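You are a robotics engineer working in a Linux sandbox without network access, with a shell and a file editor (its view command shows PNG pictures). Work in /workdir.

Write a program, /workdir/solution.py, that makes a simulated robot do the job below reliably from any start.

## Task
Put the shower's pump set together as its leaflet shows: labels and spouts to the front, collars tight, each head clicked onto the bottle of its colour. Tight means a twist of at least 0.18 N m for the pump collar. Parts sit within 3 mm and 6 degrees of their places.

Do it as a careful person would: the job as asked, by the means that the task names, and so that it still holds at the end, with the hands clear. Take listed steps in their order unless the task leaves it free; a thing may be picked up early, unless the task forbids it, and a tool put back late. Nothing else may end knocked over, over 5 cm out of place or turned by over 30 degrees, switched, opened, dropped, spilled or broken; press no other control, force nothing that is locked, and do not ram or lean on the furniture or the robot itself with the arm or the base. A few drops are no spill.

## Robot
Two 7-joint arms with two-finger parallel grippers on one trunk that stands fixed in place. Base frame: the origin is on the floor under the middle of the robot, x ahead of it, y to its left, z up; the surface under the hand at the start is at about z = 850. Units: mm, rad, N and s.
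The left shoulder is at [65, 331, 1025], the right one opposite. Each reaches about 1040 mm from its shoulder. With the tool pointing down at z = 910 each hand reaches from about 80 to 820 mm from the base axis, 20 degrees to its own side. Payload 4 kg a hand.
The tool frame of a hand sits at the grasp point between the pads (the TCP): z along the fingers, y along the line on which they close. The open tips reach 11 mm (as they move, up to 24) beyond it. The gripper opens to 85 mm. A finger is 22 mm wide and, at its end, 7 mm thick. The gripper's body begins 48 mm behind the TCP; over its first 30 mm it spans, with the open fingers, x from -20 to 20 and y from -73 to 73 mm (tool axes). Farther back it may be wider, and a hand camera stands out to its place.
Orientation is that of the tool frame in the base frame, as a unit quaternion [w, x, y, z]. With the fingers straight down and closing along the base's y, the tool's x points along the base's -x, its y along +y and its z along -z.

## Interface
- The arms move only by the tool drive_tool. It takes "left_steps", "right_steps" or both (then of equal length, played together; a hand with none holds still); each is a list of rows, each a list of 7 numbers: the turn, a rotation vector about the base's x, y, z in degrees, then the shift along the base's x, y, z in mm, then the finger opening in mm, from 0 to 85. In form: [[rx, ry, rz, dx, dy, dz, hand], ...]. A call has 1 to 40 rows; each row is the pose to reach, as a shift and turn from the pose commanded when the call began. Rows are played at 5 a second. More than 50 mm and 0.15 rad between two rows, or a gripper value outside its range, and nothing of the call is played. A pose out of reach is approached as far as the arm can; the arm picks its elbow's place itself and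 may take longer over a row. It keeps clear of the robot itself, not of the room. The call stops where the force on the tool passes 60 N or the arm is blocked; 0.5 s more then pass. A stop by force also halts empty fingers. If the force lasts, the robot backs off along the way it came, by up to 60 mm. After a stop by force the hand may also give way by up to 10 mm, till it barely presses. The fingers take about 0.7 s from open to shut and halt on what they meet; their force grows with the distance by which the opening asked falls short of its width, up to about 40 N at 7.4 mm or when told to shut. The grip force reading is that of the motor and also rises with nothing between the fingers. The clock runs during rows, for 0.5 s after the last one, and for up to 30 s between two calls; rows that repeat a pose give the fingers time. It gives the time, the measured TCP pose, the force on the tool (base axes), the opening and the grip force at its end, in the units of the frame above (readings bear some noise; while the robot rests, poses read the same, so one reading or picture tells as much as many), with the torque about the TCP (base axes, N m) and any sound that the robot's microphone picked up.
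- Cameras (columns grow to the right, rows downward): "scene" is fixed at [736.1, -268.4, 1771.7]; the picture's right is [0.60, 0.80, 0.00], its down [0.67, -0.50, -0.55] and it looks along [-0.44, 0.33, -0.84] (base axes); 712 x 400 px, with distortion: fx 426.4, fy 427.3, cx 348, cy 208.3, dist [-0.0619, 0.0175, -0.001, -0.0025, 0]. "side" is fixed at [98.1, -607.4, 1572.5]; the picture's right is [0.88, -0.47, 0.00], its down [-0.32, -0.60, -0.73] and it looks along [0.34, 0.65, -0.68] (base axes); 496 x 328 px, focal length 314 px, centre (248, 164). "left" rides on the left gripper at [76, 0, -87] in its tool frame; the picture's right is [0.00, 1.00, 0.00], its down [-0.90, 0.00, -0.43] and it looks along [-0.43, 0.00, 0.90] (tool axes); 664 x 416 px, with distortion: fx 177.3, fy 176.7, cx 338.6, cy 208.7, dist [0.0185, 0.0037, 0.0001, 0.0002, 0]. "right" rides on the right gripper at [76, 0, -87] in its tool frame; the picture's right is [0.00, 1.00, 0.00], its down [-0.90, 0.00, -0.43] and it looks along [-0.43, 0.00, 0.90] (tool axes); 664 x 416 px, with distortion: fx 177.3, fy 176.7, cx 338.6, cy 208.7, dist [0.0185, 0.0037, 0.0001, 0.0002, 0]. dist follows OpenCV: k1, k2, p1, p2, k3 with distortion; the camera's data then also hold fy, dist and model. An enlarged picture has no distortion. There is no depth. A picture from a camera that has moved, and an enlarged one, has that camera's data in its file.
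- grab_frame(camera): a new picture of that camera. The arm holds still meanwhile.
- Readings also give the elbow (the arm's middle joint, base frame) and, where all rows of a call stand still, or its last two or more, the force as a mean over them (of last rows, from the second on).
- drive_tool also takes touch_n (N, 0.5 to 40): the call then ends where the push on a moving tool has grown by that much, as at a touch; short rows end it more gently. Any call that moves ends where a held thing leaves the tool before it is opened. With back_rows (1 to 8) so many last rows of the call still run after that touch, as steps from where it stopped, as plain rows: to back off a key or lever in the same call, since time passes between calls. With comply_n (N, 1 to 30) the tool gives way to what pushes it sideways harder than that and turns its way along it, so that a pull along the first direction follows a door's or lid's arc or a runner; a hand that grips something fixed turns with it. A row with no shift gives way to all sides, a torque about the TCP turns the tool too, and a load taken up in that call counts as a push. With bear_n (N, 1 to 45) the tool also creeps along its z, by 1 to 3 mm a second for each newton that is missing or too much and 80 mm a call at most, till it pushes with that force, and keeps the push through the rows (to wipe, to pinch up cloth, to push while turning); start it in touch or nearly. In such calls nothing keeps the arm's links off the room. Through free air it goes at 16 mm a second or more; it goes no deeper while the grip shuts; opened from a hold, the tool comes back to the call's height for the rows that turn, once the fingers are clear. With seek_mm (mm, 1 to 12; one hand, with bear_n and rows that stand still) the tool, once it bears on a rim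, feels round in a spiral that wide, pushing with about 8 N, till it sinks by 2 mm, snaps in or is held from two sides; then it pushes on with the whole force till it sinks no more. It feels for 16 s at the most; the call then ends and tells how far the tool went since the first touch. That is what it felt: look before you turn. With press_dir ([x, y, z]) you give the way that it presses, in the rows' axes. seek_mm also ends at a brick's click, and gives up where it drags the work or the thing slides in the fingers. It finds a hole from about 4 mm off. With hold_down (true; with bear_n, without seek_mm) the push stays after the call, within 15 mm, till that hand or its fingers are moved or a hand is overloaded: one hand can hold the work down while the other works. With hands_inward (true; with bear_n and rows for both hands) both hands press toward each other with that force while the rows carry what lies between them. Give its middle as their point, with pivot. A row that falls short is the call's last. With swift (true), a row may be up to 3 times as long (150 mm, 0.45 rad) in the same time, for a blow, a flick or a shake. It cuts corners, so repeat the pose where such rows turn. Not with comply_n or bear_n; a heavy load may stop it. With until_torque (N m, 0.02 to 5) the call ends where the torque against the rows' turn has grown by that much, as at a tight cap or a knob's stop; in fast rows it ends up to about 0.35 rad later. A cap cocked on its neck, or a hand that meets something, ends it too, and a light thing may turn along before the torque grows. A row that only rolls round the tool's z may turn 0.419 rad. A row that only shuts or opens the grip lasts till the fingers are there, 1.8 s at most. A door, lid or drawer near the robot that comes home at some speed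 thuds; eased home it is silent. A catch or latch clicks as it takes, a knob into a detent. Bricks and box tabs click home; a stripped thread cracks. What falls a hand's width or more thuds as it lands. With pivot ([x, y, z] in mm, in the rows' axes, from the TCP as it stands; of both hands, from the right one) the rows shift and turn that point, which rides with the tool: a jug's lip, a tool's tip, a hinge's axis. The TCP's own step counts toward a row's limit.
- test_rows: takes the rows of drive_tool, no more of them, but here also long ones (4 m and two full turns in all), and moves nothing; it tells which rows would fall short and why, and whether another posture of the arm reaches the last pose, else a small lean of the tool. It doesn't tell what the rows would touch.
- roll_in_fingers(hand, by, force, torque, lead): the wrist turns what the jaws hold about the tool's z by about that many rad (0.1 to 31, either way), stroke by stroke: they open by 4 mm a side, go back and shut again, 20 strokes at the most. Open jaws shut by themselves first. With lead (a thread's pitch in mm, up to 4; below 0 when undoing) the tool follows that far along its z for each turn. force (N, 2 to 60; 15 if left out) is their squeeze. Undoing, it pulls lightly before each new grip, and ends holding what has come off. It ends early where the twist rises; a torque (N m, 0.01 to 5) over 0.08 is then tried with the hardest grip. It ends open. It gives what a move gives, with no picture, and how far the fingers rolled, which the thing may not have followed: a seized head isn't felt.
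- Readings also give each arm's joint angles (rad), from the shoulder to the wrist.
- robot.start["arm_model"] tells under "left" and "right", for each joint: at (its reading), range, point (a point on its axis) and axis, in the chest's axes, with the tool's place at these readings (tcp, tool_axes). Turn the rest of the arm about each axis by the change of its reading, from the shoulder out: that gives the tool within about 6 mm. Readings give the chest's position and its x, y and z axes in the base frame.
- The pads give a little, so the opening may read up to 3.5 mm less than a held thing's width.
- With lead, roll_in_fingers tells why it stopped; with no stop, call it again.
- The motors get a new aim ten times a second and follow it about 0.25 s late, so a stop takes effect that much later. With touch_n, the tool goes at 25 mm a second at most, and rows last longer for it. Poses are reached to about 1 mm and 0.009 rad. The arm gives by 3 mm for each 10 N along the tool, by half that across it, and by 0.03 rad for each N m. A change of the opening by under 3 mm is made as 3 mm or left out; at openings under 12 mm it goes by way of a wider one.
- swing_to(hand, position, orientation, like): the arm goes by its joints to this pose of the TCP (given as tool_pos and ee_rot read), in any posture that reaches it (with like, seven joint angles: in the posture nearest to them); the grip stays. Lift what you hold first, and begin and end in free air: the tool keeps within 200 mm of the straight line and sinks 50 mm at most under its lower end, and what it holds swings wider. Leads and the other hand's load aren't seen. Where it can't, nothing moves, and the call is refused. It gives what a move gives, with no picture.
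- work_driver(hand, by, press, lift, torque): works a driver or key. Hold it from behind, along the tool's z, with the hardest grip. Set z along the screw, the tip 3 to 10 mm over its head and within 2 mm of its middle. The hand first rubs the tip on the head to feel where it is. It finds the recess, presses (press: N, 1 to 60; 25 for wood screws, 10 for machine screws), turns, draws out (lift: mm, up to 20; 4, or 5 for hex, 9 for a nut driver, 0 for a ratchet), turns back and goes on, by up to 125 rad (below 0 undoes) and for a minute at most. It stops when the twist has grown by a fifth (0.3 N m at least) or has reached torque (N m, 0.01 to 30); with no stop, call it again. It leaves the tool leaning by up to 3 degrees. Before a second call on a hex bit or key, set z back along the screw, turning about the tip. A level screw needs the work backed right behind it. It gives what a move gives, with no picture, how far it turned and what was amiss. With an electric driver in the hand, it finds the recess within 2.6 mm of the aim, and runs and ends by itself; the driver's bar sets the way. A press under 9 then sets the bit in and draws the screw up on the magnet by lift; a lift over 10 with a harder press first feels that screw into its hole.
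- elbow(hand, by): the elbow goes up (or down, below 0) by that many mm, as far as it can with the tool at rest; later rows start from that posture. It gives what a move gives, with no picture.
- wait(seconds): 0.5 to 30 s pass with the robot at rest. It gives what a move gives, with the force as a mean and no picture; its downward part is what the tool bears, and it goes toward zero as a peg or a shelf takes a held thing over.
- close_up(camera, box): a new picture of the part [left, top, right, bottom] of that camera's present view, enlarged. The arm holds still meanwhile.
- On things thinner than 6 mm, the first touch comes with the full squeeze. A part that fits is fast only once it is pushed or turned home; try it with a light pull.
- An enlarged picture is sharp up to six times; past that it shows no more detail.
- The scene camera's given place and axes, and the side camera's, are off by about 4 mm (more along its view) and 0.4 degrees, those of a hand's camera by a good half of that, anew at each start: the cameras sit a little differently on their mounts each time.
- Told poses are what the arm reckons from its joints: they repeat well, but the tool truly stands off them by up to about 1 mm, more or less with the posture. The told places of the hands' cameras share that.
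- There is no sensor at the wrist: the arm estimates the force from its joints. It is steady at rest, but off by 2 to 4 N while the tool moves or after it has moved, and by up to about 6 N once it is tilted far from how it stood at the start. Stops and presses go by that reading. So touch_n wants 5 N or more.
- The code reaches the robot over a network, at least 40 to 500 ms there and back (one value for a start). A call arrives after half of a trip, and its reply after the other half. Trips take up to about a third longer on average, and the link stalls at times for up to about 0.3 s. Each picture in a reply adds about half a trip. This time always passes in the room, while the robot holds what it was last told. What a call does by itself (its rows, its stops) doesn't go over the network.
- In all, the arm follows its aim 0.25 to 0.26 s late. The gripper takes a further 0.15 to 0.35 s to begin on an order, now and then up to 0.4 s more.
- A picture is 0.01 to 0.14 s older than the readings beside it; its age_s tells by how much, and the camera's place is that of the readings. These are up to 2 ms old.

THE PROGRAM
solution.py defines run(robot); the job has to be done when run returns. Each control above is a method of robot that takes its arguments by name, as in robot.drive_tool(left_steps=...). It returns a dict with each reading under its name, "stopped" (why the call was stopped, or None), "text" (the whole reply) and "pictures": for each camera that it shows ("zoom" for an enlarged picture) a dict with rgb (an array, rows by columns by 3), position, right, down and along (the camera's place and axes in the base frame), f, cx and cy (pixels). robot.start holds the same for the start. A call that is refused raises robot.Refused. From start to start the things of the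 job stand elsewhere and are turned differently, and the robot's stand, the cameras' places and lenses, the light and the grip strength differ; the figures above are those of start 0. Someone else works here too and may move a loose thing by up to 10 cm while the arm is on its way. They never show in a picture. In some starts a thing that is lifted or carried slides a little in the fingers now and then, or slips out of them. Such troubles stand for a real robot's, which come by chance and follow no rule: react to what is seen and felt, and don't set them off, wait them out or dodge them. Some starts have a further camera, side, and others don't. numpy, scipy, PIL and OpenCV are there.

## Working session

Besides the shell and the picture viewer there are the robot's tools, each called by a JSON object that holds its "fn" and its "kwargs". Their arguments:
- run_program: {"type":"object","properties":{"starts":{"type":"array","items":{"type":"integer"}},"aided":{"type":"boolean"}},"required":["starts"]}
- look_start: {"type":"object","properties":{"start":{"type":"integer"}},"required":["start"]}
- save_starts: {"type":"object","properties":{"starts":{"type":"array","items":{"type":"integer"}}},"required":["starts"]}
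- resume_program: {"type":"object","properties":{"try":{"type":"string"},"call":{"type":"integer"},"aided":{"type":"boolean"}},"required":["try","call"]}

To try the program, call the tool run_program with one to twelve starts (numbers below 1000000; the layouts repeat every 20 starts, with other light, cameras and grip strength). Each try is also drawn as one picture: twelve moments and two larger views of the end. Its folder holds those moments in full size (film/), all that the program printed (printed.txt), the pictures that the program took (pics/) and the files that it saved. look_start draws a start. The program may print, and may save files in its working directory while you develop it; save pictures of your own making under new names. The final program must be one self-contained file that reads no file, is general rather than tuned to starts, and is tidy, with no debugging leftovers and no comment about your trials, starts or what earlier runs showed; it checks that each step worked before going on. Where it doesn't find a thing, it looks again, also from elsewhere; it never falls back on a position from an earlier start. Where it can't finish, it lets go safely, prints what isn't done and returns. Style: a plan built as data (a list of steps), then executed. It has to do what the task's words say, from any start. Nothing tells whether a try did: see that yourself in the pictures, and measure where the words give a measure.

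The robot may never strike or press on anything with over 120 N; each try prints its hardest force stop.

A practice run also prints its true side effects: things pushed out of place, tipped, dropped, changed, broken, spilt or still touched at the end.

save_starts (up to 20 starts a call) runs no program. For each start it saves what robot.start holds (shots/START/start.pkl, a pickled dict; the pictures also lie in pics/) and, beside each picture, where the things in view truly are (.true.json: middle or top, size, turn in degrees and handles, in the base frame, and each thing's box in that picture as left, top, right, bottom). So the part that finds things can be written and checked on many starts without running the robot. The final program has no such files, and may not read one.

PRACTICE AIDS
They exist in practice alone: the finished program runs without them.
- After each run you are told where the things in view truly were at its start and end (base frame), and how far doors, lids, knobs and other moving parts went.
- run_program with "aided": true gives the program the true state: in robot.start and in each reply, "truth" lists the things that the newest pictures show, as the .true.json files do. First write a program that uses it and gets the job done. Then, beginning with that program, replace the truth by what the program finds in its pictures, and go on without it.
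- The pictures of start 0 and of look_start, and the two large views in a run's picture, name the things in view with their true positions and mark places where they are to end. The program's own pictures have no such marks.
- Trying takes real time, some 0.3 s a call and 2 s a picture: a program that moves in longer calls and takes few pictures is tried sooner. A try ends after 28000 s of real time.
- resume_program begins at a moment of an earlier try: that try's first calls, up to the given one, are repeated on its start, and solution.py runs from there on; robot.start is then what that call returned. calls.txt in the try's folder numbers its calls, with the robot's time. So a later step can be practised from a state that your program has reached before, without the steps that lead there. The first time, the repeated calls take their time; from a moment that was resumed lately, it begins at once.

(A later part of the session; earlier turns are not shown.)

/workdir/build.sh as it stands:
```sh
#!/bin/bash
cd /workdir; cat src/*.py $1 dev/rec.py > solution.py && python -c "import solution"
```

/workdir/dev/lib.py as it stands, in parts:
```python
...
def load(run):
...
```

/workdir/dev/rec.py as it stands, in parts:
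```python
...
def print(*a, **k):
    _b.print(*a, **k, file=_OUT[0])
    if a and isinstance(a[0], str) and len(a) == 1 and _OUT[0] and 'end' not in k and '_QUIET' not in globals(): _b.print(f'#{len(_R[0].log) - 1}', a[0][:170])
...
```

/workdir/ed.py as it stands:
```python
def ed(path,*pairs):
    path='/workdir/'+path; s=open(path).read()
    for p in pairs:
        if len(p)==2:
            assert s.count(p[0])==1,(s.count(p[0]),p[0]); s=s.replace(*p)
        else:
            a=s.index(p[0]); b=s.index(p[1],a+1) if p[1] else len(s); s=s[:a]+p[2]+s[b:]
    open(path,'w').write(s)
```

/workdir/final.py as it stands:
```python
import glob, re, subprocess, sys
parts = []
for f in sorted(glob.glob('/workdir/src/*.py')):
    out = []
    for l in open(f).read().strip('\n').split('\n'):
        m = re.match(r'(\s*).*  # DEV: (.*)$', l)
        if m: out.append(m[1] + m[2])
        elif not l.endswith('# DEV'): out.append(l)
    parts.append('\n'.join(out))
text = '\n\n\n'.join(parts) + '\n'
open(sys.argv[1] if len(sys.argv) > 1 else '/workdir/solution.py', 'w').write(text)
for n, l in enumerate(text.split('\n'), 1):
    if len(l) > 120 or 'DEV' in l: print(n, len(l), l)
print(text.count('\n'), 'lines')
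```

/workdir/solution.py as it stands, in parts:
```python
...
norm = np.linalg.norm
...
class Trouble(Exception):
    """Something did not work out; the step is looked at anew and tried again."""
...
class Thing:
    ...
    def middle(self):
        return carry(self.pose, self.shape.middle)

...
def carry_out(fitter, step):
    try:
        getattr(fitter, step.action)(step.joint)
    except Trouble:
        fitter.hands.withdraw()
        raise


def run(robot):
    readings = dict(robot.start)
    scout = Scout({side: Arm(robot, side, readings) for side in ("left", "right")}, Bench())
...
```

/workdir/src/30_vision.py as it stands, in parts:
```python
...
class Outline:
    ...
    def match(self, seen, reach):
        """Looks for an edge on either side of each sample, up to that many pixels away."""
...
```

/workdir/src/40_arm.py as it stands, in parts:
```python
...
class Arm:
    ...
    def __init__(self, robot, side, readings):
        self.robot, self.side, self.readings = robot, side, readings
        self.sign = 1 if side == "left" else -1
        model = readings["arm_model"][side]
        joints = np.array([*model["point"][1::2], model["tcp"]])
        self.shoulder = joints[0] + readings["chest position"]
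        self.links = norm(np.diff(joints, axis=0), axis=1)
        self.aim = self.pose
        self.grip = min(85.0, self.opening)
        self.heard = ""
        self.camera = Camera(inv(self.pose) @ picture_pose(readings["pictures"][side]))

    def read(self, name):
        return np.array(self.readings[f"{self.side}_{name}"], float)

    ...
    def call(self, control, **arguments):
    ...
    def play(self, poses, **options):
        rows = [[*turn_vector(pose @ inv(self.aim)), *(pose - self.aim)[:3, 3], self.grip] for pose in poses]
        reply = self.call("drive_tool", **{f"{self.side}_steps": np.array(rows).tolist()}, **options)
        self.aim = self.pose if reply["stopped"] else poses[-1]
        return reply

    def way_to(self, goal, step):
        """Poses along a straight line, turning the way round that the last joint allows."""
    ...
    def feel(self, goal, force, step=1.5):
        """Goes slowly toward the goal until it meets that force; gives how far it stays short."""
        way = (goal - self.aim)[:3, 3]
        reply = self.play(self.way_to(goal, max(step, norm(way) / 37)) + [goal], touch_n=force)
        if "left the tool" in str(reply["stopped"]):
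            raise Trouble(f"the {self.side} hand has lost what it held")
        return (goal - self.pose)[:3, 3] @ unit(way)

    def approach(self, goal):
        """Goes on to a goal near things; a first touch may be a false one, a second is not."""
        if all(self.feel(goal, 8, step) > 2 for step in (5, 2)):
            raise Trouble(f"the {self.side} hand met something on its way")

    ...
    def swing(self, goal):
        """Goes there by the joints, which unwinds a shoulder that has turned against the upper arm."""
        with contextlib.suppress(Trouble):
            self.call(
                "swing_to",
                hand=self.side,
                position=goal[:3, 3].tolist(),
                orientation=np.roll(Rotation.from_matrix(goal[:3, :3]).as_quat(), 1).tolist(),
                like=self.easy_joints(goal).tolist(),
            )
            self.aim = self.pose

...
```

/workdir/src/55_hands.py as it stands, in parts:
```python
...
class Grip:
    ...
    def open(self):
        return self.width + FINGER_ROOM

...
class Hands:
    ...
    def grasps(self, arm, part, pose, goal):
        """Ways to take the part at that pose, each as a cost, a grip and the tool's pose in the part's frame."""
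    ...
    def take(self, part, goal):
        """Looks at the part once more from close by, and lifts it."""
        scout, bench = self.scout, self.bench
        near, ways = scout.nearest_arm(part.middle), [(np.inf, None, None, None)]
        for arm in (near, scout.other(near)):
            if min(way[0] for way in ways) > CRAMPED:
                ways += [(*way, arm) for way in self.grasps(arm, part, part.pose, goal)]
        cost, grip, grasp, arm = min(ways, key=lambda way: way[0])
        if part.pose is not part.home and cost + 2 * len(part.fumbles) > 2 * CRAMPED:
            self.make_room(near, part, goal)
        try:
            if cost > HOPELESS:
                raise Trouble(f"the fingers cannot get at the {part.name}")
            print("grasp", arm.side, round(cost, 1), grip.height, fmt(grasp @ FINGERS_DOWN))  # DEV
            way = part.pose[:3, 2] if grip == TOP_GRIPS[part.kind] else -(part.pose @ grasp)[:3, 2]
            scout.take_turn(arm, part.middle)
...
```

```bash
cd /workdir; cat > dev/fs.py <<'EOF'
import pickle,glob,sys,re,collections
K=collections.Counter(); ex={}
for f in sorted(sum((glob.glob(f'/workdir/runs/{r}_start*/log.pkl') for r in sys.argv[1:]),[])):
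    try: L=pickle.load(open(f,'rb'))
    except Exception as e: continue
    for n,(name,k,r) in enumerate(x[:3] for x in L):
        if name not in('drive_tool','swing_to') : continue
        for l in (r.get('text') or str(r.get('refused'))).split('\n'):
            if re.match(r'(left|right)_|t:|chest',l): continue
            key=(name,'touch_n' in k,re.sub(r'[-0-9.]+','N',l).replace('left hand','H').replace('right hand','H')[:170]); K[key]+=1; ex.setdefault(key,[]).append(f.split('/')[-2].replace('start','')+':%d'%n)
for k,c in K.most_common(30): print(c,k,ex[k][-4:])
EOF
python dev/fs.py 038 039 042
```

```text
5172 ('drive_tool', False, "right joints allow a turn about the tool's z of: [N, N]") ['042_91:512', '042_91:514', '042_91:515', '042_91:518']
3175 ('drive_tool', False, "left joints allow a turn about the tool's z of: [N, N]") ['042_91:564', '042_91:565', '042_91:568', '042_91:569']
1415 ('drive_tool', True, "right joints allow a turn about the tool's z of: [N, N]") ['042_91:492', '042_91:500', '042_91:506', '042_91:513']
950 ('drive_tool', True, "left joints allow a turn about the tool's z of: [N, N]") ['042_91:546', '042_91:548', '042_91:555', '042_91:563']
177 ('drive_tool', True, "stopped in row N (H): the force on the tool changed by as much as was asked; the commanded pose now lies on the row's line, as far along as the tool got") ['042_90:692', '042_91:452', '042_91:483', '042_91:513']
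69 ('drive_tool', True, 'heard: snap') ['042_90:692', '042_91:452', '042_91:483', '042_91:513']
11 ('drive_tool', False, 'stopped in row N (H): the held thing left the tool; the commanded pose is now the measured one') ['042_90:64', '042_90:113', '042_90:307', '042_90:705']
6 ('drive_tool', False, 'heard: thud') ['039_61:217', '039_79:373', '042_90:64', '042_90:307']
4 ('drive_tool', False, 'heard: snap') ['038_74:547', '042_80:494', '042_85:569', '042_87:499']
2 ('drive_tool', True, 'stopped in row N (H): the held thing left the tool; the commanded pose is now the measured one') ['039_47:374', '039_61:114']
2 ('drive_tool', False, "H out of reach, approached as far as the arm can: row N (row N: the arm would meet the robot's body; short by N mm and N rad)") ['039_79:688', '039_79:689']
```

```bash
cd /workdir; python - <<'EOF'
from ed import ed
ed('src/40_arm.py',
('''        way = (goal - self.aim)[:3, 3]
        reply = self.play(self.way_to(goal, max(step, norm(way) / 37)) + [goal], touch_n=force)
''','''        way, length = (goal - self.pose)[:3, 3], norm((goal - self.aim)[:3, 3])
        reply = self.play(self.way_to(goal, max(step, length / 37)) + [goal], touch_n=force)
'''),
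('''hand met something on its way''','''hand was held up on its way'''),
('''        with contextlib.suppress(Trouble):
            self.call(
                "swing_to",''','''        try:
            reply = self.call(
                "swing_to",'''),
('''            )
            self.aim = self.pose
''','''            )
        except Trouble:
            return
        self.aim = self.pose
        if "left the tool" in str(reply["stopped"]):
            raise Trouble(f"the {self.side} hand has lost what it held")
'''),
('''"""Goes there by the joints, which unwinds a shoulder that has turned against the upper arm."""''',
 '''"""Goes there by the joints if it may, which unwinds a shoulder that has turned against the upper arm."""'''))
ed('src/55_hands.py',
('''                ways += [(*way, arm) for way in self.grasps(arm, part, part.pose, goal)]
''','''                stretch = max(0.0, -arm.sign * part.middle[1] - 150) / 15
                ways += [(cost + stretch, *way, arm) for cost, *way in self.grasps(arm, part, part.pose, goal)]
'''))
EOF
grep -n "met something" dev/*.py dev/*.sh | cut -c1-80; ./build.sh; python -c "import ast;ast.parse(open('solution.py').read())"; tail -5 solution.py; ls dev/resume.json; cat dev/chk.py
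```

```text
dev/tr.py:2:AB={'cannot be passed':'shift','pushed clear':'sweep','not found':'N
def run(robot):
    _R[0] = r = _Rec(robot); _OUT[0] = open('out.txt', 'w', buffering=1)
    try: _run(r)
    except Exception: _tb.print_exc(file=_OUT[0]); _b.print(_tb.format_exc()[-600:])
    finally: print('END', now()); _pickle.dump(r.log, open('log.pkl', 'wb')); _OUT[0].close()
import sys,re,glob,numpy as np
num=lambda s:[float(x) for x in re.findall(r'-?\d+\.?\d*(?:e[-+]\d+)?',s)]
for run in sorted(sum((glob.glob(f'/workdir/runs/{a}*') for a in sys.argv[1:]),[])):
    n=0;out=[];snaps=0;tight=0;heads={}
    for l in open(run+'/out.txt'):
        l=l.strip(); m=re.match(r'# (\d+) ',l); bad=False
        if m:
            n=int(m[1]); snaps+='snap' in l
            if ' roll_' in l: tight+='torque asked' in l and num(l[l.index('fingers rolled'):])[0]<0.2
            else: bad=('heard' in l and 'snap' not in l) or 'REFUSED' in l or ('stopped' in l and not l.endswith('touch'))
            l=l[:30]+l[l.find('j7'):]
        elif l.startswith('MEAS'):
            v=num(l); k=l.split()[1]; bad=max(map(abs,v[:3]))>1.5 or max(map(abs,v[3:6]))>2.5 or max(map(abs,v[6:8]))>2.5 or min(v[12],v[14],v[15])<0.55 or (v[13]<0.5 and k!='spring')
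        elif l.startswith('INSP'):
            v=num(l); bad=v[-1]<0.62 or max(map(abs,v[:2]))>2 or abs(v[2])>(3.5 if 'head' in l else 1.3) or abs(v[5])>2 or max(map(abs,v[3:5]))>2
            if 'head' in l: heads[l.split()[1]]=(v[2],v[5])
        elif l.startswith('PICK'): v=num(l); bad=v[-1]<(0.55 if 'spring' in l else 0.65) or max(map(abs,v[-4:-2]))>2.2
        elif l.startswith('BORE'): bad=num(l)[0]>0.75
        elif l.startswith('fixture'): bad=num(l)[-2]<0.55
        elif l.startswith('calibrated'): bad=min(num(l)[3:5])<0.76
        elif l.startswith('grasp'): bad=num(l)[0]>25
        elif l.startswith('label'): bad=max(num(l))<0.65
        else: bad=not l.startswith(('turned','stray?','STEP','slide?','homed','DOWN','END'))
        if bad: out.append(f'  {n} '+re.sub(r' +',' ',l)[:150])
    print(run[14:],'snaps',snaps,'tight',tight,heads); print('\n'.join(out[:25]))
ls: cannot access 'dev/resume.json': No such file or directory
```

{"fn": "run_program", "kwargs": {"starts": [210,211,212,213,214,215,216,217,218,219]}}

```text
start 210: the program ran to its end; ended at 1228 s after 581 calls; force stops 0; side effects: none; picture: runs/045_start210/film.png
truly, at the start (base frame, mm): shower caddy base middle [416.0, -26.0, 872.0], turned 168.0 degrees; pump barrel middle [401.0, 149.0, 910.0], turned -90.0 degrees; pump spring middle [335.0, -295.0, 866.0], turned -72.0 degrees; pump piston middle [333.0, -473.0, 877.0], turned 50.0 degrees; empty shampoo bottle middle [471.0, 225.0, 912.0], turned -109.0 degrees; pump barrel middle [400.0, 212.0, 910.0], turned -90.0 degrees; pump spring middle [288.0, -385.0, 866.0], turned -56.0 degrees; pump piston middle [292.0, -319.0, 877.0], turned 45.0 degrees; empty conditioner bottle middle [482.0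, 326.0, 912.0], turned -90.0 degrees; pump barrel middle [401.0, 274.0, 910.0], turned -90.0 degrees; pump spring middle [533.0, -316.0, 861.0], turned -61.0 degrees; pump piston middle [368.0, -436.0, 877.0], turned -141.0 degrees; empty body wash bottle middle [482.0, 154.0, 912.0], turned -90.0 degrees; refill funnel middle [255.0, 184.0, 878.0], turned -23.0 degrees; bottle brush middle [322.0, 260.0, 908.0], turned -90.0 degrees; pump collar middle [414.0, -270.0, 865.0], turned -90.0 degrees
truly, at the end (base frame, mm): shower caddy base middle [416.0, -26.0, 872.0], turned 168.0 degrees; pump barrel middle [412.0, -49.0, 929.0], turned -84.0 degrees; pump spring middle [412.0, -48.0, 957.0], turned -76.0 degrees; pump piston middle [412.0, -49.0, 989.0], turned 63.0 degrees; empty shampoo bottle middle [486.0, -65.0, 925.0], turned 169.0 degrees; pump barrel middle [486.0, -64.0, 929.0], turned -88.0 degrees; pump spring middle [486.0, -64.0, 957.0], turned -131.0 degrees; pump piston middle [337.0, -34.0, 989.0], turned 47.0 degrees; empty conditioner bottle middle [412.0, -49.0, 925.0], turned 169.0 degrees; pump barrel middle [337.0, -34.0, 929.0], turned -92.0 degrees; pump spring middle [337.0, -34.0, 957.0], turned -55.0 degrees; pump piston middle [486.0, -64.0, 989.0], turned -135.0 degrees; empty body wash bottle middle [337.0, -34.0, 925.0], turned 169.0 degrees; refill funnel middle [462.0, -1.0, 896.0], turned -121.0 degrees; bottle brush middle [378.0, 15.0, 921.0], turned -95.0 degrees; pump collar middle [486.0, -65.0, 981.0], turned 70.0 degrees

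start 211: the program ran to its end; ended at 1198 s after 569 calls; force stops 0; side effects: none; picture: runs/045_start211/film.png
truly, at the start (base frame, mm): shower caddy base middle [401.0, 51.0, 872.0], turned 162.0 degrees; pump barrel middle [401.0, 299.0, 910.0], turned -90.0 degrees; pump spring middle [397.0, -331.0, 866.0], turned 39.0 degrees; pump piston middle [442.0, -297.0, 877.0], turned -27.0 degrees; empty shampoo bottle middle [469.0, 384.0, 912.0], turned -63.0 degrees; pump barrel middle [400.0, 361.0, 910.0], turned -90.0 degrees; pump spring middle [523.0, -73.0, 861.0], turned -98.0 degrees; pump piston middle [267.0, -71.0, 872.0], turned 59.0 degrees; empty conditioner bottle middle [482.0, 476.0, 912.0], turned -90.0 degrees; pump barrel middle [401.0, 424.0, 910.0], turned -90.0 degrees; pump spring middle [315.0, -326.0, 866.0], turned 128.0 degrees; pump piston middle [333.0, -129.0, 877.0], turned -110.0 degrees; empty body wash bottle middle [482.0, 304.0, 912.0], turned -90.0 degrees; refill funnel middle [367.0, 199.0, 878.0], turned -133.0 degrees; bottle brush middle [322.0, 410.0, 908.0], turned -90.0 degrees; pump collar middle [423.0, -120.0, 865.0], turned -90.0 degrees
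truly, at the end (base frame, mm): shower caddy base middle [401.0, 51.0, 872.0], turned 162.0 degrees; pump barrel middle [466.0, 4.0, 929.0], turned -83.0 degrees; pump spring middle [393.0, 29.0, 957.0], turned 60.0 degrees; pump piston middle [394.0, 29.0, 989.0], turned -28.0 degrees; empty shampoo bottle middle [466.0, 4.0, 925.0], turned 162.0 degrees; pump barrel middle [322.0, 53.0, 929.0], turned -91.0 degrees; pump spring middle [321.0, 53.0, 957.0], turned -116.0 degrees; pump piston middle [322.0, 52.0, 989.0], turned 60.0 degrees; empty conditioner bottle middle [394.0, 29.0, 925.0], turned 162.0 degrees; pump barrel middle [393.0, 29.0, 929.0], turned -86.0 degrees; pump spring middle [467.0, 3.0, 957.0], turned 145.0 degrees; pump piston middle [466.0, 4.0, 989.0], turned -101.0 degrees; empty body wash bottle middle [321.0, 52.0, 925.0], turned 162.0 degrees; refill funnel middle [450.0, 71.0, 896.0], turned 131.0 degrees; bottle brush middle [369.0, 97.0, 921.0], turned -85.0 degrees; pump collar middle [394.0, 29.0, 981.0], turned 97.0 degrees

start 212: the program ran to its end; ended at 1416 s after 581 calls; force stops 0; side effects: none; picture: runs/045_start212/film.png
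truly, at the start (base frame, mm): shower caddy base middle [409.0, -39.0, 872.0], turned -95.0 degrees; pump barrel middle [399.0, 160.0, 910.0], turned -90.0 degrees; pump spring middle [295.0, -298.0, 866.0], turned 9.0 degrees; pump piston middle [393.0, -222.0, 872.0], turned 34.0 degrees; empty shampoo bottle middle [480.0, 252.0, 912.0], turned -90.0 degrees; pump barrel middle [398.0, 222.0, 910.0], turned -90.0 degrees; pump spring middle [519.0, -221.0, 861.0], turned 124.0 degrees; pump piston middle [470.0, -253.0, 877.0], turned -176.0 degrees; empty conditioner bottle middle [479.0, 338.0, 912.0], turned -90.0 degrees; pump barrel middle [399.0, 286.0, 910.0], turned -90.0 degrees; pump spring middle [313.0, -441.0, 866.0], turned -118.0 degrees; pump piston middle [421.0, -480.0, 877.0], turned -112.0 degrees; empty body wash bottle middle [480.0, 166.0, 912.0], turned -90.0 degrees; refill funnel middle [275.0, 54.0, 878.0], turned 151.0 degrees; bottle brush middle [320.0, 271.0, 908.0], turned -90.0 degrees; pump collar middle [414.0, -270.0, 865.0], turned -90.0 degrees
truly, at the end (base frame, mm): shower caddy base middle [409.0, -39.0, 872.0], turned -95.0 degrees; pump barrel middle [426.0, -116.0, 929.0], turned -90.0 degrees; pump spring middle [434.0, -41.0, 957.0], turned 78.0 degrees; pump piston middle [433.0, -42.0, 990.0], turned 37.0 degrees; empty shampoo bottle middle [440.0, 35.0, 925.0], turned -95.0 degrees; pump barrel middle [440.0, 35.0, 929.0], turned -90.0 degrees; pump spring middle [426.0, -117.0, 957.0], turned 129.0 degrees; pump piston middle [426.0, -116.0, 989.0], turned -176.0 degrees; empty conditioner bottle middle [433.0, -41.0, 925.0], turned -94.0 degrees; pump barrel middle [433.0, -41.0, 929.0], turned -95.0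 degrees; pump spring middle [441.0, 35.0, 957.0], turned -118.0 degrees; pump piston middle [440.0, 34.0, 989.0], turned -105.0 degrees; empty body wash bottle middle [427.0, -117.0, 925.0], turned -95.0 degrees; refill funnel middle [379.0, 3.0, 896.0], turned 154.0 degrees; bottle brush middle [371.0, -81.0, 921.0], turned -174.0 degrees; pump collar middle [433.0, -41.0, 981.0], turned 74.0 degrees

start 213: the program ran to its end; ended at 1470 s after 634 calls; force stops 0; side effects: none; picture: runs/045_start213/film.png
truly, at the start (base frame, mm): shower caddy base middle [393.0, -119.0, 872.0], turned 78.0 degrees; pump barrel middle [351.0, 99.0, 910.0], turned -90.0 degrees; pump spring middle [309.0, -514.0, 866.0], turned 84.0 degrees; pump piston middle [443.0, -289.0, 877.0], turned -81.0 degrees; empty shampoo bottle middle [432.0, 190.0, 912.0], turned -90.0 degrees; pump barrel middle [350.0, 161.0, 910.0], turned -90.0 degrees; pump spring middle [482.0, -398.0, 861.0], turned 12.0 degrees; pump piston middle [449.0, -501.0, 877.0], turned 155.0 degrees; empty conditioner bottle middle [432.0, 276.0, 912.0], turned -90.0 degrees; pump barrel middle [351.0, 225.0, 910.0], turned -90.0 degrees; pump spring middle [388.0, -517.0, 866.0], turned -6.0 degrees; pump piston middle [279.0, -529.0, 877.0], turned 179.0 degrees; empty body wash bottle middle [432.0, 104.0, 912.0], turned -90.0 degrees; refill funnel middle [248.0, -47.0, 878.0], turned 88.0 degrees; bottle brush middle [272.0, 210.0, 908.0], turned -90.0 degrees; pump collar middle [363.0, -335.0, 865.0], turned -105.0 degrees
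truly, at the end (base frame, mm): shower caddy base middle [393.0, -119.0, 872.0], turned 78.0 degrees; pump barrel middle [370.0, -115.0, 929.0], turned -93.0 degrees; pump spring middle [371.0, -115.0, 957.0], turned 63.0 degrees; pump piston middle [370.0, -115.0, 989.0], turned -80.0 degrees; empty shampoo bottle middle [354.0, -188.0, 925.0], turned 79.0 degrees; pump barrel middle [354.0, -188.0, 929.0], turned -93.0 degrees; pump spring middle [386.0, -39.0, 957.0], turned 16.0 degrees; pump piston middle [354.0, -188.0, 989.0], turned 157.0 degrees; empty conditioner bottle middle [370.0, -114.0, 925.0], turned 78.0 degrees; pump barrel middle [386.0, -39.0, 929.0], turned -84.0 degrees; pump spring middle [353.0, -188.0, 957.0], turned -18.0 degrees; pump piston middle [386.0, -39.0, 989.0], turned -176.0 degrees; empty body wash bottle middle [386.0, -40.0, 925.0], turned 79.0 degrees; refill funnel middle [418.0, -165.0, 896.0], turned 64.0 degrees; bottle brush middle [435.0, -83.0, 921.0], turned -174.0 degrees; pump collar middle [370.0, -114.0, 981.0], turned 52.0 degrees
#88 Could not yet insert the green bottle: the left arm was stopped: stopped in row 5 (left hand): the held thing left the tool; the commanded pose is now the measured one.
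#139 Could not yet insert the blue bottle: the left arm was stopped: stopped in row 6 (left hand): the held thing left the tool; the commanded pose is now the measured one.

start 214: the program ran to its end; ended at 1334 s after 587 calls; force stops 0; side effects: none; picture: runs/045_start214/film.png
truly, at the start (base frame, mm): shower caddy base middle [438.0, -10.0, 872.0], turned -78.0 degrees; pump barrel middle [451.0, 199.0, 910.0], turned -90.0 degrees; pump spring middle [484.0, -431.0, 866.0], turned 147.0 degrees; pump piston middle [371.0, -365.0, 877.0], turned -157.0 degrees; empty shampoo bottle middle [532.0, 290.0, 912.0], turned -90.0 degrees; pump barrel middle [450.0, 262.0, 910.0], turned -90.0 degrees; pump spring middle [529.0, -172.0, 861.0], turned -113.0 degrees; pump piston middle [584.0, -191.0, 872.0], turned 126.0 degrees; empty conditioner bottle middle [532.0, 376.0, 912.0], turned -90.0 degrees; pump barrel middle [451.0, 325.0, 910.0], turned -90.0 degrees; pump spring middle [406.0, -408.0, 866.0], turned 14.0 degrees; pump piston middle [495.0, -398.0, 877.0], turned 136.0 degrees; empty body wash bottle middle [532.0, 204.0, 912.0], turned -90.0 degrees; refill funnel middle [317.0, 234.0, 878.0], turned 170.0 degrees; bottle brush middle [372.0, 310.0, 908.0], turned -90.0 degrees; pump collar middle [464.0, -220.0, 865.0], turned -90.0 degrees
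truly, at the end (base frame, mm): shower caddy base middle [438.0, -10.0, 872.0], turned -78.0 degrees; pump barrel middle [461.0, -4.0, 929.0], turned -91.0 degrees; pump spring middle [461.0, -4.0, 957.0], turned 167.0 degrees; pump piston middle [446.0, 70.0, 989.0], turned -158.0 degrees; empty shampoo bottle middle [446.0, 70.0, 925.0], turned -77.0 degrees; pump barrel middle [478.0, -78.0, 929.0], turned -86.0 degrees; pump spring middle [478.0, -78.0, 957.0], turned -87.0 degrees; pump piston middle [477.0, -79.0, 989.0], turned 130.0 degrees; empty conditioner bottle middle [461.0, -4.0, 925.0], turned -77.0 degrees; pump barrel middle [446.0, 70.0, 929.0], turned -93.0 degrees; pump spring middle [446.0, 70.0, 957.0], turned 31.0 degrees; pump piston middle [461.0, -4.0, 989.0], turned 136.0 degrees; empty body wash bottle middle [477.0, -79.0, 925.0], turned -77.0 degrees; refill funnel middle [396.0, 22.0, 896.0], turned 172.0 degrees; bottle brush middle [414.0, -61.0, 921.0], turned -152.0 degrees; pump collar middle [446.0, 70.0, 981.0], turned 77.0 degrees

start 215: the program ran to its end; ended at 1455 s after 773 calls; force stops 0; side effects: none; picture: runs/045_start215/film.png
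truly, at the start (base frame, mm): shower caddy base middle [379.0, 65.0, 872.0], turned 71.0 degrees; pump barrel middle [401.0, 249.0, 910.0], turned -90.0 degrees; pump spring middle [375.0, -379.0, 866.0], turned -31.0 degrees; pump piston middle [266.0, -227.0, 872.0], turned -141.0 degrees; empty shampoo bottle middle [482.0, 340.0, 912.0], turned -90.0 degrees; pump barrel middle [400.0, 311.0, 910.0], turned -90.0 degrees; pump spring middle [533.0, -155.0, 861.0], turned 156.0 degrees; pump piston middle [328.0, -253.0, 877.0], turned 175.0 degrees; empty conditioner bottle middle [482.0, 426.0, 912.0], turned -90.0 degrees; pump barrel middle [401.0, 374.0, 910.0], turned -90.0 degrees; pump spring middle [340.0, -319.0, 866.0], turned -59.0 degrees; pump piston middle [421.0, -207.0, 877.0], turned -168.0 degrees; empty body wash bottle middle [471.0, 261.0, 912.0], turned 80.0 degrees; refill funnel middle [269.0, 352.0, 878.0], turned -120.0 degrees; bottle brush middle [322.0, 360.0, 908.0], turned -90.0 degrees; pump collar middle [414.0, -170.0, 865.0], turned -90.0 degrees
truly, at the end (base frame, mm): shower caddy base middle [379.0, 65.0, 872.0], turned 71.0 degrees; pump barrel middle [382.0, 144.0, 929.0], turned -94.0 degrees; pump piston middle [332.0, 1.0, 989.0], turned -142.0 degrees; empty shampoo bottle middle [331.0, 2.0, 925.0], turned 71.0 degrees; pump barrel middle [331.0, 2.0, 929.0], turned -93.0 degrees; pump spring middle [331.0, 1.0, 957.0], turned 161.0 degrees; pump piston middle [382.0, 145.0, 989.0], turned 175.0 degrees; empty conditioner bottle middle [357.0, 73.0, 925.0], turned 72.0 degrees; pump barrel middle [357.0, 73.0, 929.0], turned -86.0 degrees; pump piston middle [357.0, 73.0, 990.0], turned -160.0 degrees;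 empty body wash bottle middle [382.0, 145.0, 925.0], turned 72.0 degrees; refill funnel middle [397.0, 16.0, 896.0], turned -144.0 degrees; bottle brush middle [426.0, 96.0, 921.0], turned -6.0 degrees; pump collar middle [382.0, 145.0, 981.0], turned 14.0 degrees; orange pump head middle [345.0, -3.0, 1012.0], turned 70.0 degrees; pump collar middle [331.0, 2.0, 981.0], turned -156.0 degrees
#427 Could not yet insert the collar of the orange bottle: the collar did not go in.
#495 Could not yet insert the collar of the orange bottle: the collar did not go in.

start 216: the program ran to its end; ended at 1206 s after 590 calls; force stops 0; side effects: none; picture: runs/045_start216/film.png
truly, at the start (base frame, mm): shower caddy base middle [342.0, -67.0, 872.0], turned -177.0 degrees; pump barrel middle [344.0, 201.0, 910.0], turned -92.0 degrees; pump spring middle [324.0, -172.0, 861.0], turned -120.0 degrees; pump piston middle [235.0, -375.0, 877.0], turned 154.0 degrees; empty shampoo bottle middle [440.0, 308.0, 912.0], turned -6.0 degrees; pump barrel middle [346.0, 263.0, 910.0], turned -92.0 degrees; pump spring middle [315.0, -424.0, 866.0], turned 131.0 degrees; pump piston middle [280.0, -217.0, 877.0], turned -23.0 degrees; empty conditioner bottle middle [432.0, 375.0, 912.0], turned -92.0 degrees; pump barrel middle [349.0, 326.0, 910.0], turned -92.0 degrees; pump spring middle [484.0, -378.0, 861.0], turned -54.0 degrees; pump piston middle [272.0, -340.0, 877.0], turned 35.0 degrees; empty body wash bottle middle [425.0, 203.0, 912.0], turned -92.0 degrees; refill funnel middle [225.0, 178.0, 883.0], turned 82.0 degrees; bottle brush middle [269.0, 315.0, 908.0], turned -92.0 degrees; pump collar middle [364.0, -220.0, 865.0], turned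 -90.0 degrees
truly, at the end (base frame, mm): shower caddy base middle [342.0, -67.0, 872.0], turned -177.0 degrees; pump barrel middle [268.0, -95.0, 929.0], turned -92.0 degrees; pump spring middle [343.0, -91.0, 957.0], turned -75.0 degrees; pump piston middle [344.0, -90.0, 990.0], turned 78.0 degrees; empty shampoo bottle middle [419.0, -86.0, 925.0], turned -175.0 degrees; pump barrel middle [419.0, -86.0, 929.0], turned -77.0 degrees; pump piston middle [419.0, -86.0, 989.0], turned -22.0 degrees; empty conditioner bottle middle [344.0, -90.0, 925.0], turned -176.0 degrees; pump barrel middle [343.0, -90.0, 929.0], turned -93.0 degrees; pump spring middle [268.0, -94.0, 957.0], turned -33.0 degrees; pump piston middle [268.0, -94.0, 989.0], turned 27.0 degrees; empty body wash bottle middle [268.0, -95.0, 925.0], turned -176.0 degrees; refill funnel middle [379.0, -30.0, 896.0], turned -15.0 degrees; bottle brush middle [295.0, -36.0, 921.0], turned -78.0 degrees; pump collar middle [344.0, -90.0, 981.0], turned 77.0 degrees; orange pump head middle [419.0, -71.0, 1012.0], turned -177.0 degrees

start 217: the program ran to its end; ended at 1259 s after 607 calls; force stops 0; side effects: none; picture: runs/045_start217/film.png
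truly, at the start (base frame, mm): shower caddy base middle [532.0, 123.0, 872.0], turned 92.0 degrees; pump barrel middle [451.0, 299.0, 910.0], turned -90.0 degrees; pump spring middle [368.0, -252.0, 866.0], turned 83.0 degrees; pump piston middle [443.0, -314.0, 877.0], turned -47.0 degrees; empty shampoo bottle middle [532.0, 390.0, 912.0], turned -90.0 degrees; pump barrel middle [450.0, 361.0, 910.0], turned -90.0 degrees; pump spring middle [373.0, -90.0, 866.0], turned 24.0 degrees; pump piston middle [334.0, -288.0, 877.0], turned -123.0 degrees; empty conditioner bottle middle [532.0, 476.0, 912.0], turned -90.0 degrees; pump barrel middle [451.0, 424.0, 910.0], turned -90.0 degrees; pump spring middle [492.0, -298.0, 866.0], turned 178.0 degrees; pump piston middle [581.0, -340.0, 872.0], turned -118.0 degrees; empty body wash bottle middle [540.0, 318.0, 912.0], turned -173.0 degrees; refill funnel middle [366.0, 173.0, 878.0], turned 98.0 degrees; bottle brush middle [372.0, 410.0, 908.0], turned -90.0 degrees; pump collar middle [477.0, -114.0, 865.0], turned 81.0 degrees
truly, at the end (base frame, mm): shower caddy base middle [532.0, 123.0, 872.0], turned 92.0 degrees; pump barrel middle [506.0, 197.0, 929.0], turned -90.0 degrees; pump spring middle [509.0, 122.0, 957.0], turned 61.0 degrees; pump piston middle [511.0, 46.0, 989.0], turned -53.0 degrees; empty shampoo bottle middle [511.0, 47.0, 925.0], turned 93.0 degrees; pump barrel middle [511.0, 46.0, 929.0], turned -91.0 degrees; pump spring middle [506.0, 197.0, 957.0], turned 0.0 degrees; pump piston middle [508.0, 122.0, 989.0], turned -112.0 degrees; empty conditioner bottle middle [508.0, 122.0, 925.0], turned 93.0 degrees; pump barrel middle [509.0, 122.0, 929.0], turned -92.0 degrees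; pump spring middle [511.0, 47.0, 957.0], turned -176.0 degrees; pump piston middle [506.0, 197.0, 990.0], turned -93.0 degrees; empty body wash bottle middle [506.0, 198.0, 925.0], turned 92.0 degrees; refill funnel middle [567.0, 84.0, 896.0], turned 125.0 degrees; bottle brush middle [564.0, 170.0, 921.0], turned -150.0 degrees; pump collar middle [506.0, 198.0, 981.0], turned -72.0 degrees

start 218: the program ran to its end; ended at 1268 s after 588 calls; force stops 0; side effects: none; picture: runs/045_start218/film.png
truly, at the start (base frame, mm): shower caddy base middle [499.0, -64.0, 872.0], turned -91.0 degrees; pump barrel middle [451.0, 149.0, 910.0], turned -90.0 degrees; pump spring middle [404.0, -470.0, 866.0], turned -46.0 degrees; pump piston middle [579.0, -225.0, 872.0], turned 152.0 degrees; empty shampoo bottle middle [532.0, 240.0, 912.0], turned -90.0 degrees; pump barrel middle [450.0, 212.0, 910.0], turned -90.0 degrees; pump spring middle [346.0, -328.0, 866.0], turned 85.0 degrees; pump piston middle [410.0, -499.0, 877.0], turned -64.0 degrees; empty conditioner bottle middle [518.0, 338.0, 912.0], turned 6.0 degrees; pump barrel middle [451.0, 275.0, 910.0], turned -90.0 degrees; pump spring middle [512.0, -220.0, 861.0], turned -155.0 degrees; pump piston middle [433.0, -333.0, 877.0], turned -99.0 degrees; empty body wash bottle middle [532.0, 154.0, 912.0], turned -90.0 degrees; refill funnel middle [348.0, 35.0, 878.0], turned 94.0 degrees; bottle brush middle [372.0, 260.0, 908.0], turned -90.0 degrees; pump collar middle [473.0, -293.0, 865.0], turned -90.0 degrees
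truly, at the end (base frame, mm): shower caddy base middle [499.0, -64.0, 872.0], turned -91.0 degrees; pump barrel middle [522.0, -141.0, 929.0], turned -89.0 degrees; pump spring middle [525.0, 12.0, 957.0], turned -11.0 degrees; pump piston middle [523.0, -141.0, 990.0], turned 154.0 degrees; empty shampoo bottle middle [525.0, 12.0, 925.0], turned -91.0 degrees; pump barrel middle [525.0, 11.0, 929.0], turned -94.0 degrees; pump spring middle [523.0, -65.0, 957.0], turned 119.0 degrees; pump piston middle [525.0, 11.0, 989.0], turned -64.0 degrees; empty conditioner bottle middle [523.0, -64.0, 925.0], turned -90.0 degrees; pump barrel middle [523.0, -65.0, 929.0], turned -83.0 degrees; pump spring middle [522.0, -142.0, 957.0], turned 169.0 degrees; pump piston middle [523.0, -65.0, 990.0], turned -97.0 degrees; empty body wash bottle middle [522.0, -141.0, 925.0], turned -90.0 degrees; refill funnel middle [466.0, -24.0, 896.0], turned 98.0 degrees; bottle brush middle [465.0, -109.0, 921.0], turned -168.0 degrees; pump collar middle [522.0, -141.0, 981.0], turned 51.0 degrees

start 219: the program ran to its end; ended at 1316 s after 609 calls; force stops 0; side effects: none; picture: runs/045_start219/film.png
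truly, at the start (base frame, mm): shower caddy base middle [327.0, 61.0, 872.0], turned 9.0 degrees; pump barrel middle [351.0, 199.0, 910.0], turned -90.0 degrees; pump spring middle [275.0, -297.0, 866.0], turned 46.0 degrees; pump piston middle [380.0, -387.0, 877.0], turned 27.0 degrees; empty shampoo bottle middle [414.0, 278.0, 912.0], turned 109.0 degrees; pump barrel middle [350.0, 261.0, 910.0], turned -90.0 degrees; pump spring middle [234.0, -172.0, 861.0], turned -178.0 degrees; pump piston middle [216.0, -291.0, 872.0], turned 161.0 degrees; empty conditioner bottle middle [432.0, 376.0, 912.0], turned -90.0 degrees; pump barrel middle [351.0, 325.0, 910.0], turned -90.0 degrees; pump spring middle [465.0, -215.0, 866.0], turned -159.0 degrees; pump piston middle [319.0, -297.0, 877.0], turned 147.0 degrees; empty body wash bottle middle [432.0, 204.0, 912.0], turned -90.0 degrees; refill funnel middle [285.0, 195.0, 883.0], turned 8.0 degrees; bottle brush middle [272.0, 310.0, 908.0], turned -90.0 degrees; pump collar middle [364.0, -220.0, 865.0], turned -90.0 degrees
truly, at the end (base frame, mm): shower caddy base middle [327.0, 61.0, 872.0], turned 9.0 degrees; pump barrel middle [324.0, 85.0, 929.0], turned -86.0 degrees; pump spring middle [324.0, 86.0, 957.0], turned 65.0 degrees; pump piston middle [324.0, 85.0, 989.0], turned 36.0 degrees; empty shampoo bottle middle [248.0, 74.0, 925.0], turned 10.0 degrees; pump barrel middle [248.0, 73.0, 929.0], turned -97.0 degrees; pump spring middle [399.0, 97.0, 957.0], turned -144.0 degrees; pump piston middle [398.0, 97.0, 989.0], turned 166.0 degrees; empty conditioner bottle middle [324.0, 85.0, 925.0], turned 9.0 degrees; pump barrel middle [399.0, 97.0, 929.0], turned -92.0 degrees; pump spring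 middle [247.0, 73.0, 957.0], turned -172.0 degrees; pump piston middle [249.0, 74.0, 990.0], turned 145.0 degrees; empty body wash bottle middle [399.0, 97.0, 925.0], turned 9.0 degrees; refill funnel middle [292.0, 21.0, 896.0], turned -69.0 degrees; bottle brush middle [376.0, 34.0, 921.0], turned -73.0 degrees; pump collar middle [248.0, 74.0, 981.0], turned 74.0 degrees
```

```bash
cd /workdir; python dev/chk.py 045 | cut -c1-170
```

```text
045_start210 snaps 3 tight 3 {'orange': (0.1, -0.4), 'green': (-0.04, -0.1), 'blue': (-0.03, -0.1)}
  482 PUSH green head [ 0.61 0.63 -0.48]
  505 MEAS blue head hold [ 0.3 -0.02 -3.65] [0.03 4.72 2.14] base [ 0.03 0.32 -0.3 ] off [ 0.76 -0.49 -0.28] [0.81 0.72 0.85 0.9 ]
045_start211 snaps 3 tight 3 {'orange': (0.93, -0.4), 'green': (0.02, -0.5), 'blue': (0.26, -0.2)}
  80 INSP orange bottle [-0.04 -2.3 -0.15] lean [-0.69 0.13] yaw 0.3 0.79
  436 MEAS orange head hold [ 0. 0.04 -0.44] [ 0.12 -0.04 -0.59] base [ 0.56 -1.65 -0.15] off [-0.73 -0.84 0.86] [0.91 0.74 0.5 0.87]
  439 MEAS orange head hold [-0.05 -0.01 0.1 ] [ 0.08 -0.05 -0.09] base [ 0.14 -0.35 -0.19] off [-0.8 -0.91 0.66] [0.92 0.81 0.54 0.92]
  444 PUSH orange head [1.03 1.49 0.1 ]
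  456 INSP orange head [ 0.05 -2.03 0.93] lean [ 0.22 -0.05] yaw -0.4 0.82
  475 PUSH green head [ 0.57 0.84 -0.21]
  510 PUSH blue head [0.47 1.19 0.08]
045_start212 snaps 3 tight 3 {'orange': (0.29, -0.3), 'green': (-0.21, -0.1), 'blue': (0.02, 0.1)}
  448 PUSH orange head [0.71 0.41 0.59]
  515 PUSH blue head [0.93 0.65 0.22]
045_start213 snaps 3 tight 3 {'orange': (0.49, 0.2), 'green': (-0.14, 0.3), 'blue': (-0.16, -0.3)}
  87 # 87 drive l t 176.1 [421.1, j7 0.763 heard: thud | stopped in row 5 (left hand): the held thing left the tool; the commanded pose is now the measured
  88 Could not yet insert the green bottle: the left arm was stopped: stopped in row 5 (left hand): the held thing left the tool; the commanded pose is now
  97 SEEN green bottle [425.32 228.39 912.23] 1.13
  110 EXAM green bottle [425.42 228.24 855.57] lean [-0.29 -0.06] yaw 20.8 1.07
  110 FOUND green bottle [425.42 228.24 855.57] lean [-0.29 -0.06] yaw -69.2
  137 # 137 drive l t 315.2 [432.5,j7 1.101 stopped in row 6 (left hand): the held thing left the tool; the commanded pose is now the measured one
  139 Could not yet insert the blue bottle: the left arm was stopped: stopped in row 6 (left hand): the held thing left the tool; the commanded pose is now 
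  149 SEEN blue bottle [431.56 102.56 912.3 ] 1.1
  162 EXAM blue bottle [431.46 102.49 855.59] lean [-0.17 0.06] yaw 0.7 1.05
  162 FOUND blue bottle [431.46 102.49 855.59] lean [-0.17 0.06] yaw -89.3
  570 PUSH blue head [ 0.81 0.58 -0.1 ]
045_start214 snaps 3 tight 3 {'orange': (0.32, 0.0), 'green': (0.04, 0.2), 'blue': (0.09, 0.1)}
  171 PUSH barrel [ 0.4 0.38 -2.92]
  459 PUSH orange head [ 0.62 0.33 -0.03]
  490 PUSH green head [0.67 0.52 0.34]
  523 PUSH blue head [ 0.56 0.36 -0.08]
045_start215 snaps 3 tight 3 {'orange': (0.41, -0.2), 'green': (0.09, -0.4), 'blue': (0.38, 0.2)}
  374 MEAS collar hold [0.1 0.14 0.48] [ 0. 1.23 -0. ] base [-0.41 -0.68 0.18] off [-0.69 1.49 -0.79] [0.46 0.16 0.81 0.72]
  377 MEAS collar hold [ 0.17 -0.28 -0.25] [-0. -1.28 -0. ] base [-0.1 -0.09 0.06] off [-0.63 1.5 -0.71] [0.48 0.18 0.81 0.67]
  384 MEAS collar hold [ 0.13 -0.15 -0.48] [-0.06 0.38 -0. ] base [-0.11 -0.23 0.1 ] off [-0.6 1.56 -0.75] [0.44 0.15 0.84 0.67]
  393 MEAS collar hold [ 0.53 -0.11 -0.52] [ 0.01 1.08 -0. ] base [-0.16 -0.23 -0.02] off [-0.52 1.54 -0.64] [0.42 0.21 0.82 0.65]
  400 MEAS collar hold [ 0.39 0.17 -0.37] [ 0.07 -1.15 -0. ] base [ 0.08 -0.03 0.14] off [-0.62 1.49 -0.79] [0.44 0.15 0.79 0.69]
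  411 MEAS collar hold [-0.16 0.27 0.5 ] [ 0.08 -0.07 0. ] base [ 0.06 -0.17 0.17] off [-0.7 1.58 -0.81] [0.45 0.13 0.8 0.7 ]
  420 MEAS collar hold [ 0.82 -0.05 -0.5 ] [-0.04 0.25 -0. ] base [-0.09 -0.15 0.07] off [-0.6 1.58 -0.73] [0.5 0.15 0.83 0.69]
  427 Could not yet insert the collar of the orange bottle: the collar did not go in.
  431 MEAS collar hold [ 0.17 0.22 -0.4 ] [-0.1 0.4 0. ] base [0.3 1.01 0.1 ] off [-0.79 1.29 -0.44] [0.45 0.12 0.82 0.69]
  434 MEAS collar hold [-0.2 0.05 0.68] [-0.06 -0.17 -0. ] base [-0.23 0.13 0.14] off [-0.53 1.21 -0.46] [0.47 0.14 0.85 0.68]
  441 MEAS collar hold [-0.15 -0.04 -0.01] [-0.04 -0.39 0. ] base [0.15 0.14 0.13] off [-0.71 1.19 -0.4 ] [0.43 0.2 0.87 0.71]
  451 MEAS collar hold [-0.09 -0.12 0.05] [-0.06 0.98 0. ] base [-0.28 -0.34 0.17] off [-0.51 1.22 -0.55] [0.48 0.1 0.86 0.69]
  462 MEAS collar hold [ 0.54 0.06 -0.12] [ 0.01 -0.14 0. ] base [-0.02 -0.05 0.08] off [-0.47 1.2 -0.45] [0.49 0.14 0.86 0.68]
  470 MEAS collar hold [0.03 0.01 0.01] [-0.11 2.6 -0. ] base [-0. -0. 0.15] off [-0.58 1.14 -0.53] [0.47 0.15 0.86 0.7 ]
  479 MEAS collar hold [-0.07 0.1 0.47] [0.02 2.5 0. ] base [0.29 0.16 0.15] off [-0.82 1.16 -0.45] [0.49 0.18 0.85 0.69]
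  490 REST collar [ 404.49 -249.78 854.97] lean [-0.01 -0.09] yaw 1.9 [real 1043 cpu 77]
  495 Could not yet insert the collar of the orange bottle: the collar did not go in.
  507 SEEN collar [ 406.99 -227.11 865.41] 1.12
  519 EXAM collar [ 407.32 -227.12 875.91] lean [-0. 0.02] yaw -172.3 1.21
  519 FOUND collar [ 407.32 -227.12 875.91] lean [-0. 0.02] yaw -172.3
  528 pass 6.2 [ 0. 0. 25.99] lean [-0. 0.] yaw -75.0 [ 430. -6. 1179.91] lean [-90. 0.] yaw 180.0 [real 1144 cpu 102]
  545 MEAS collar hold [-0.11 0.01 -2.07] [0.05 0.23 0. ] base [-0.21 0.41 -0.25] off [-0.9 -1.82 -0.03] [0.83 0.75 0.76 0.71]
  651 PUSH orange head [ 0.73 0.93 -0.07]
045_start216 snaps 3 tight 3 {'orange': (0.02, 0.1), 'green': (0.13, -0.2), 'blue': (-0.02, 0.3)}
  95 MEAS green bottle hold [-0.05 -0.06 5.53] [ 0.13 0.02 -0. ] base [-0.32 -0.02 -0.73] off [0.01 0.58 0.18] [0.87 0.88 0.89 0.8 ]
  312 PUSH piston [ 0.15 1.05 -0.45]
  464 PUSH orange head [ 0.73 -0.11 -0.3 ]
  487 MEAS green head hold [-0.18 0. -2.16] [0.03 2.3 1.32] base [-0.04 0.25 -0.33] off [-0.18 -0.2 0.17] [0.84 0.75 0.89 0.88]
  527 PUSH blue head [ 0.61 0.97 -0.5 ]
045_start217 snaps 3 tight 3 {'orange': (0.22, -0.9), 'green': (0.57, 0.2), 'blue': (0.23, 0.2)}
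  378 INSP collar [-0.75 2.49 0.37] lean [ 0.18 -0.13] yaw -0.0 0.87
  476 PUSH orange head [0.06 0.69 0.18]
  509 PUSH green head [0.45 0.62 0.65]
045_start218 snaps 3 tight 3 {'orange': (0.4, -0.2), 'green': (-0.28, -0.4), 'blue': (-0.26, 0.1)}
  36 fixture tray [454.55 235.46 849.61] lean [0. 0.] yaw -1.5 0.54 8
  331 MEAS piston hold [-0.29 -0.03 0.39] [0.06 0.4 0. ] base [-1.97 -0.14 0.18] off [ 1.22 -0.23 -0.26] [0.86 0.7 0.66 0.26]
  336 PUSH piston [-0.19 0.06 -0.73]
  466 PUSH orange head [ 0.6 0.68 -0.03]
045_start219 snaps 3 tight 3 {'orange': (0.13, -2.0), 'green': (-0.09, -0.0), 'blue': (0.12, -0.3)}
  112 MEAS blue bottle hold [-0.08 0.15 6.45] [0.05 0.16 0. ] base [ 0.2 0.26 -0.46] off [ 0.32 -0.93 -0.18] [0.81 0.86 0.89 0.86]
  252 SEEN spring [ 233.5 -171.04 861.08] 0.95
  266 EXAM spring [ 233.62 -171.51 850.23] lean [-0. -0.] yaw -2.7 0.97
  266 FOUND spring [ 233.62 -171.51 850.23] lean [-0. -0.] yaw -2.7
  306 PUSH piston [-0.04 0.02 -0.71]
  445 MEAS collar hold [ 0.02 0. -0.04] [-0.01 -0.18 -0. ] base [ 0.37 -0.3 -0.22] off [0.1 0.25 0.36] [0.86 0.85 0.81 0.54]
  514 PUSH green head [ 0.43 1.09 -0.23]
  546 PUSH blue head [ 0.15 0.98 -0.01]
```

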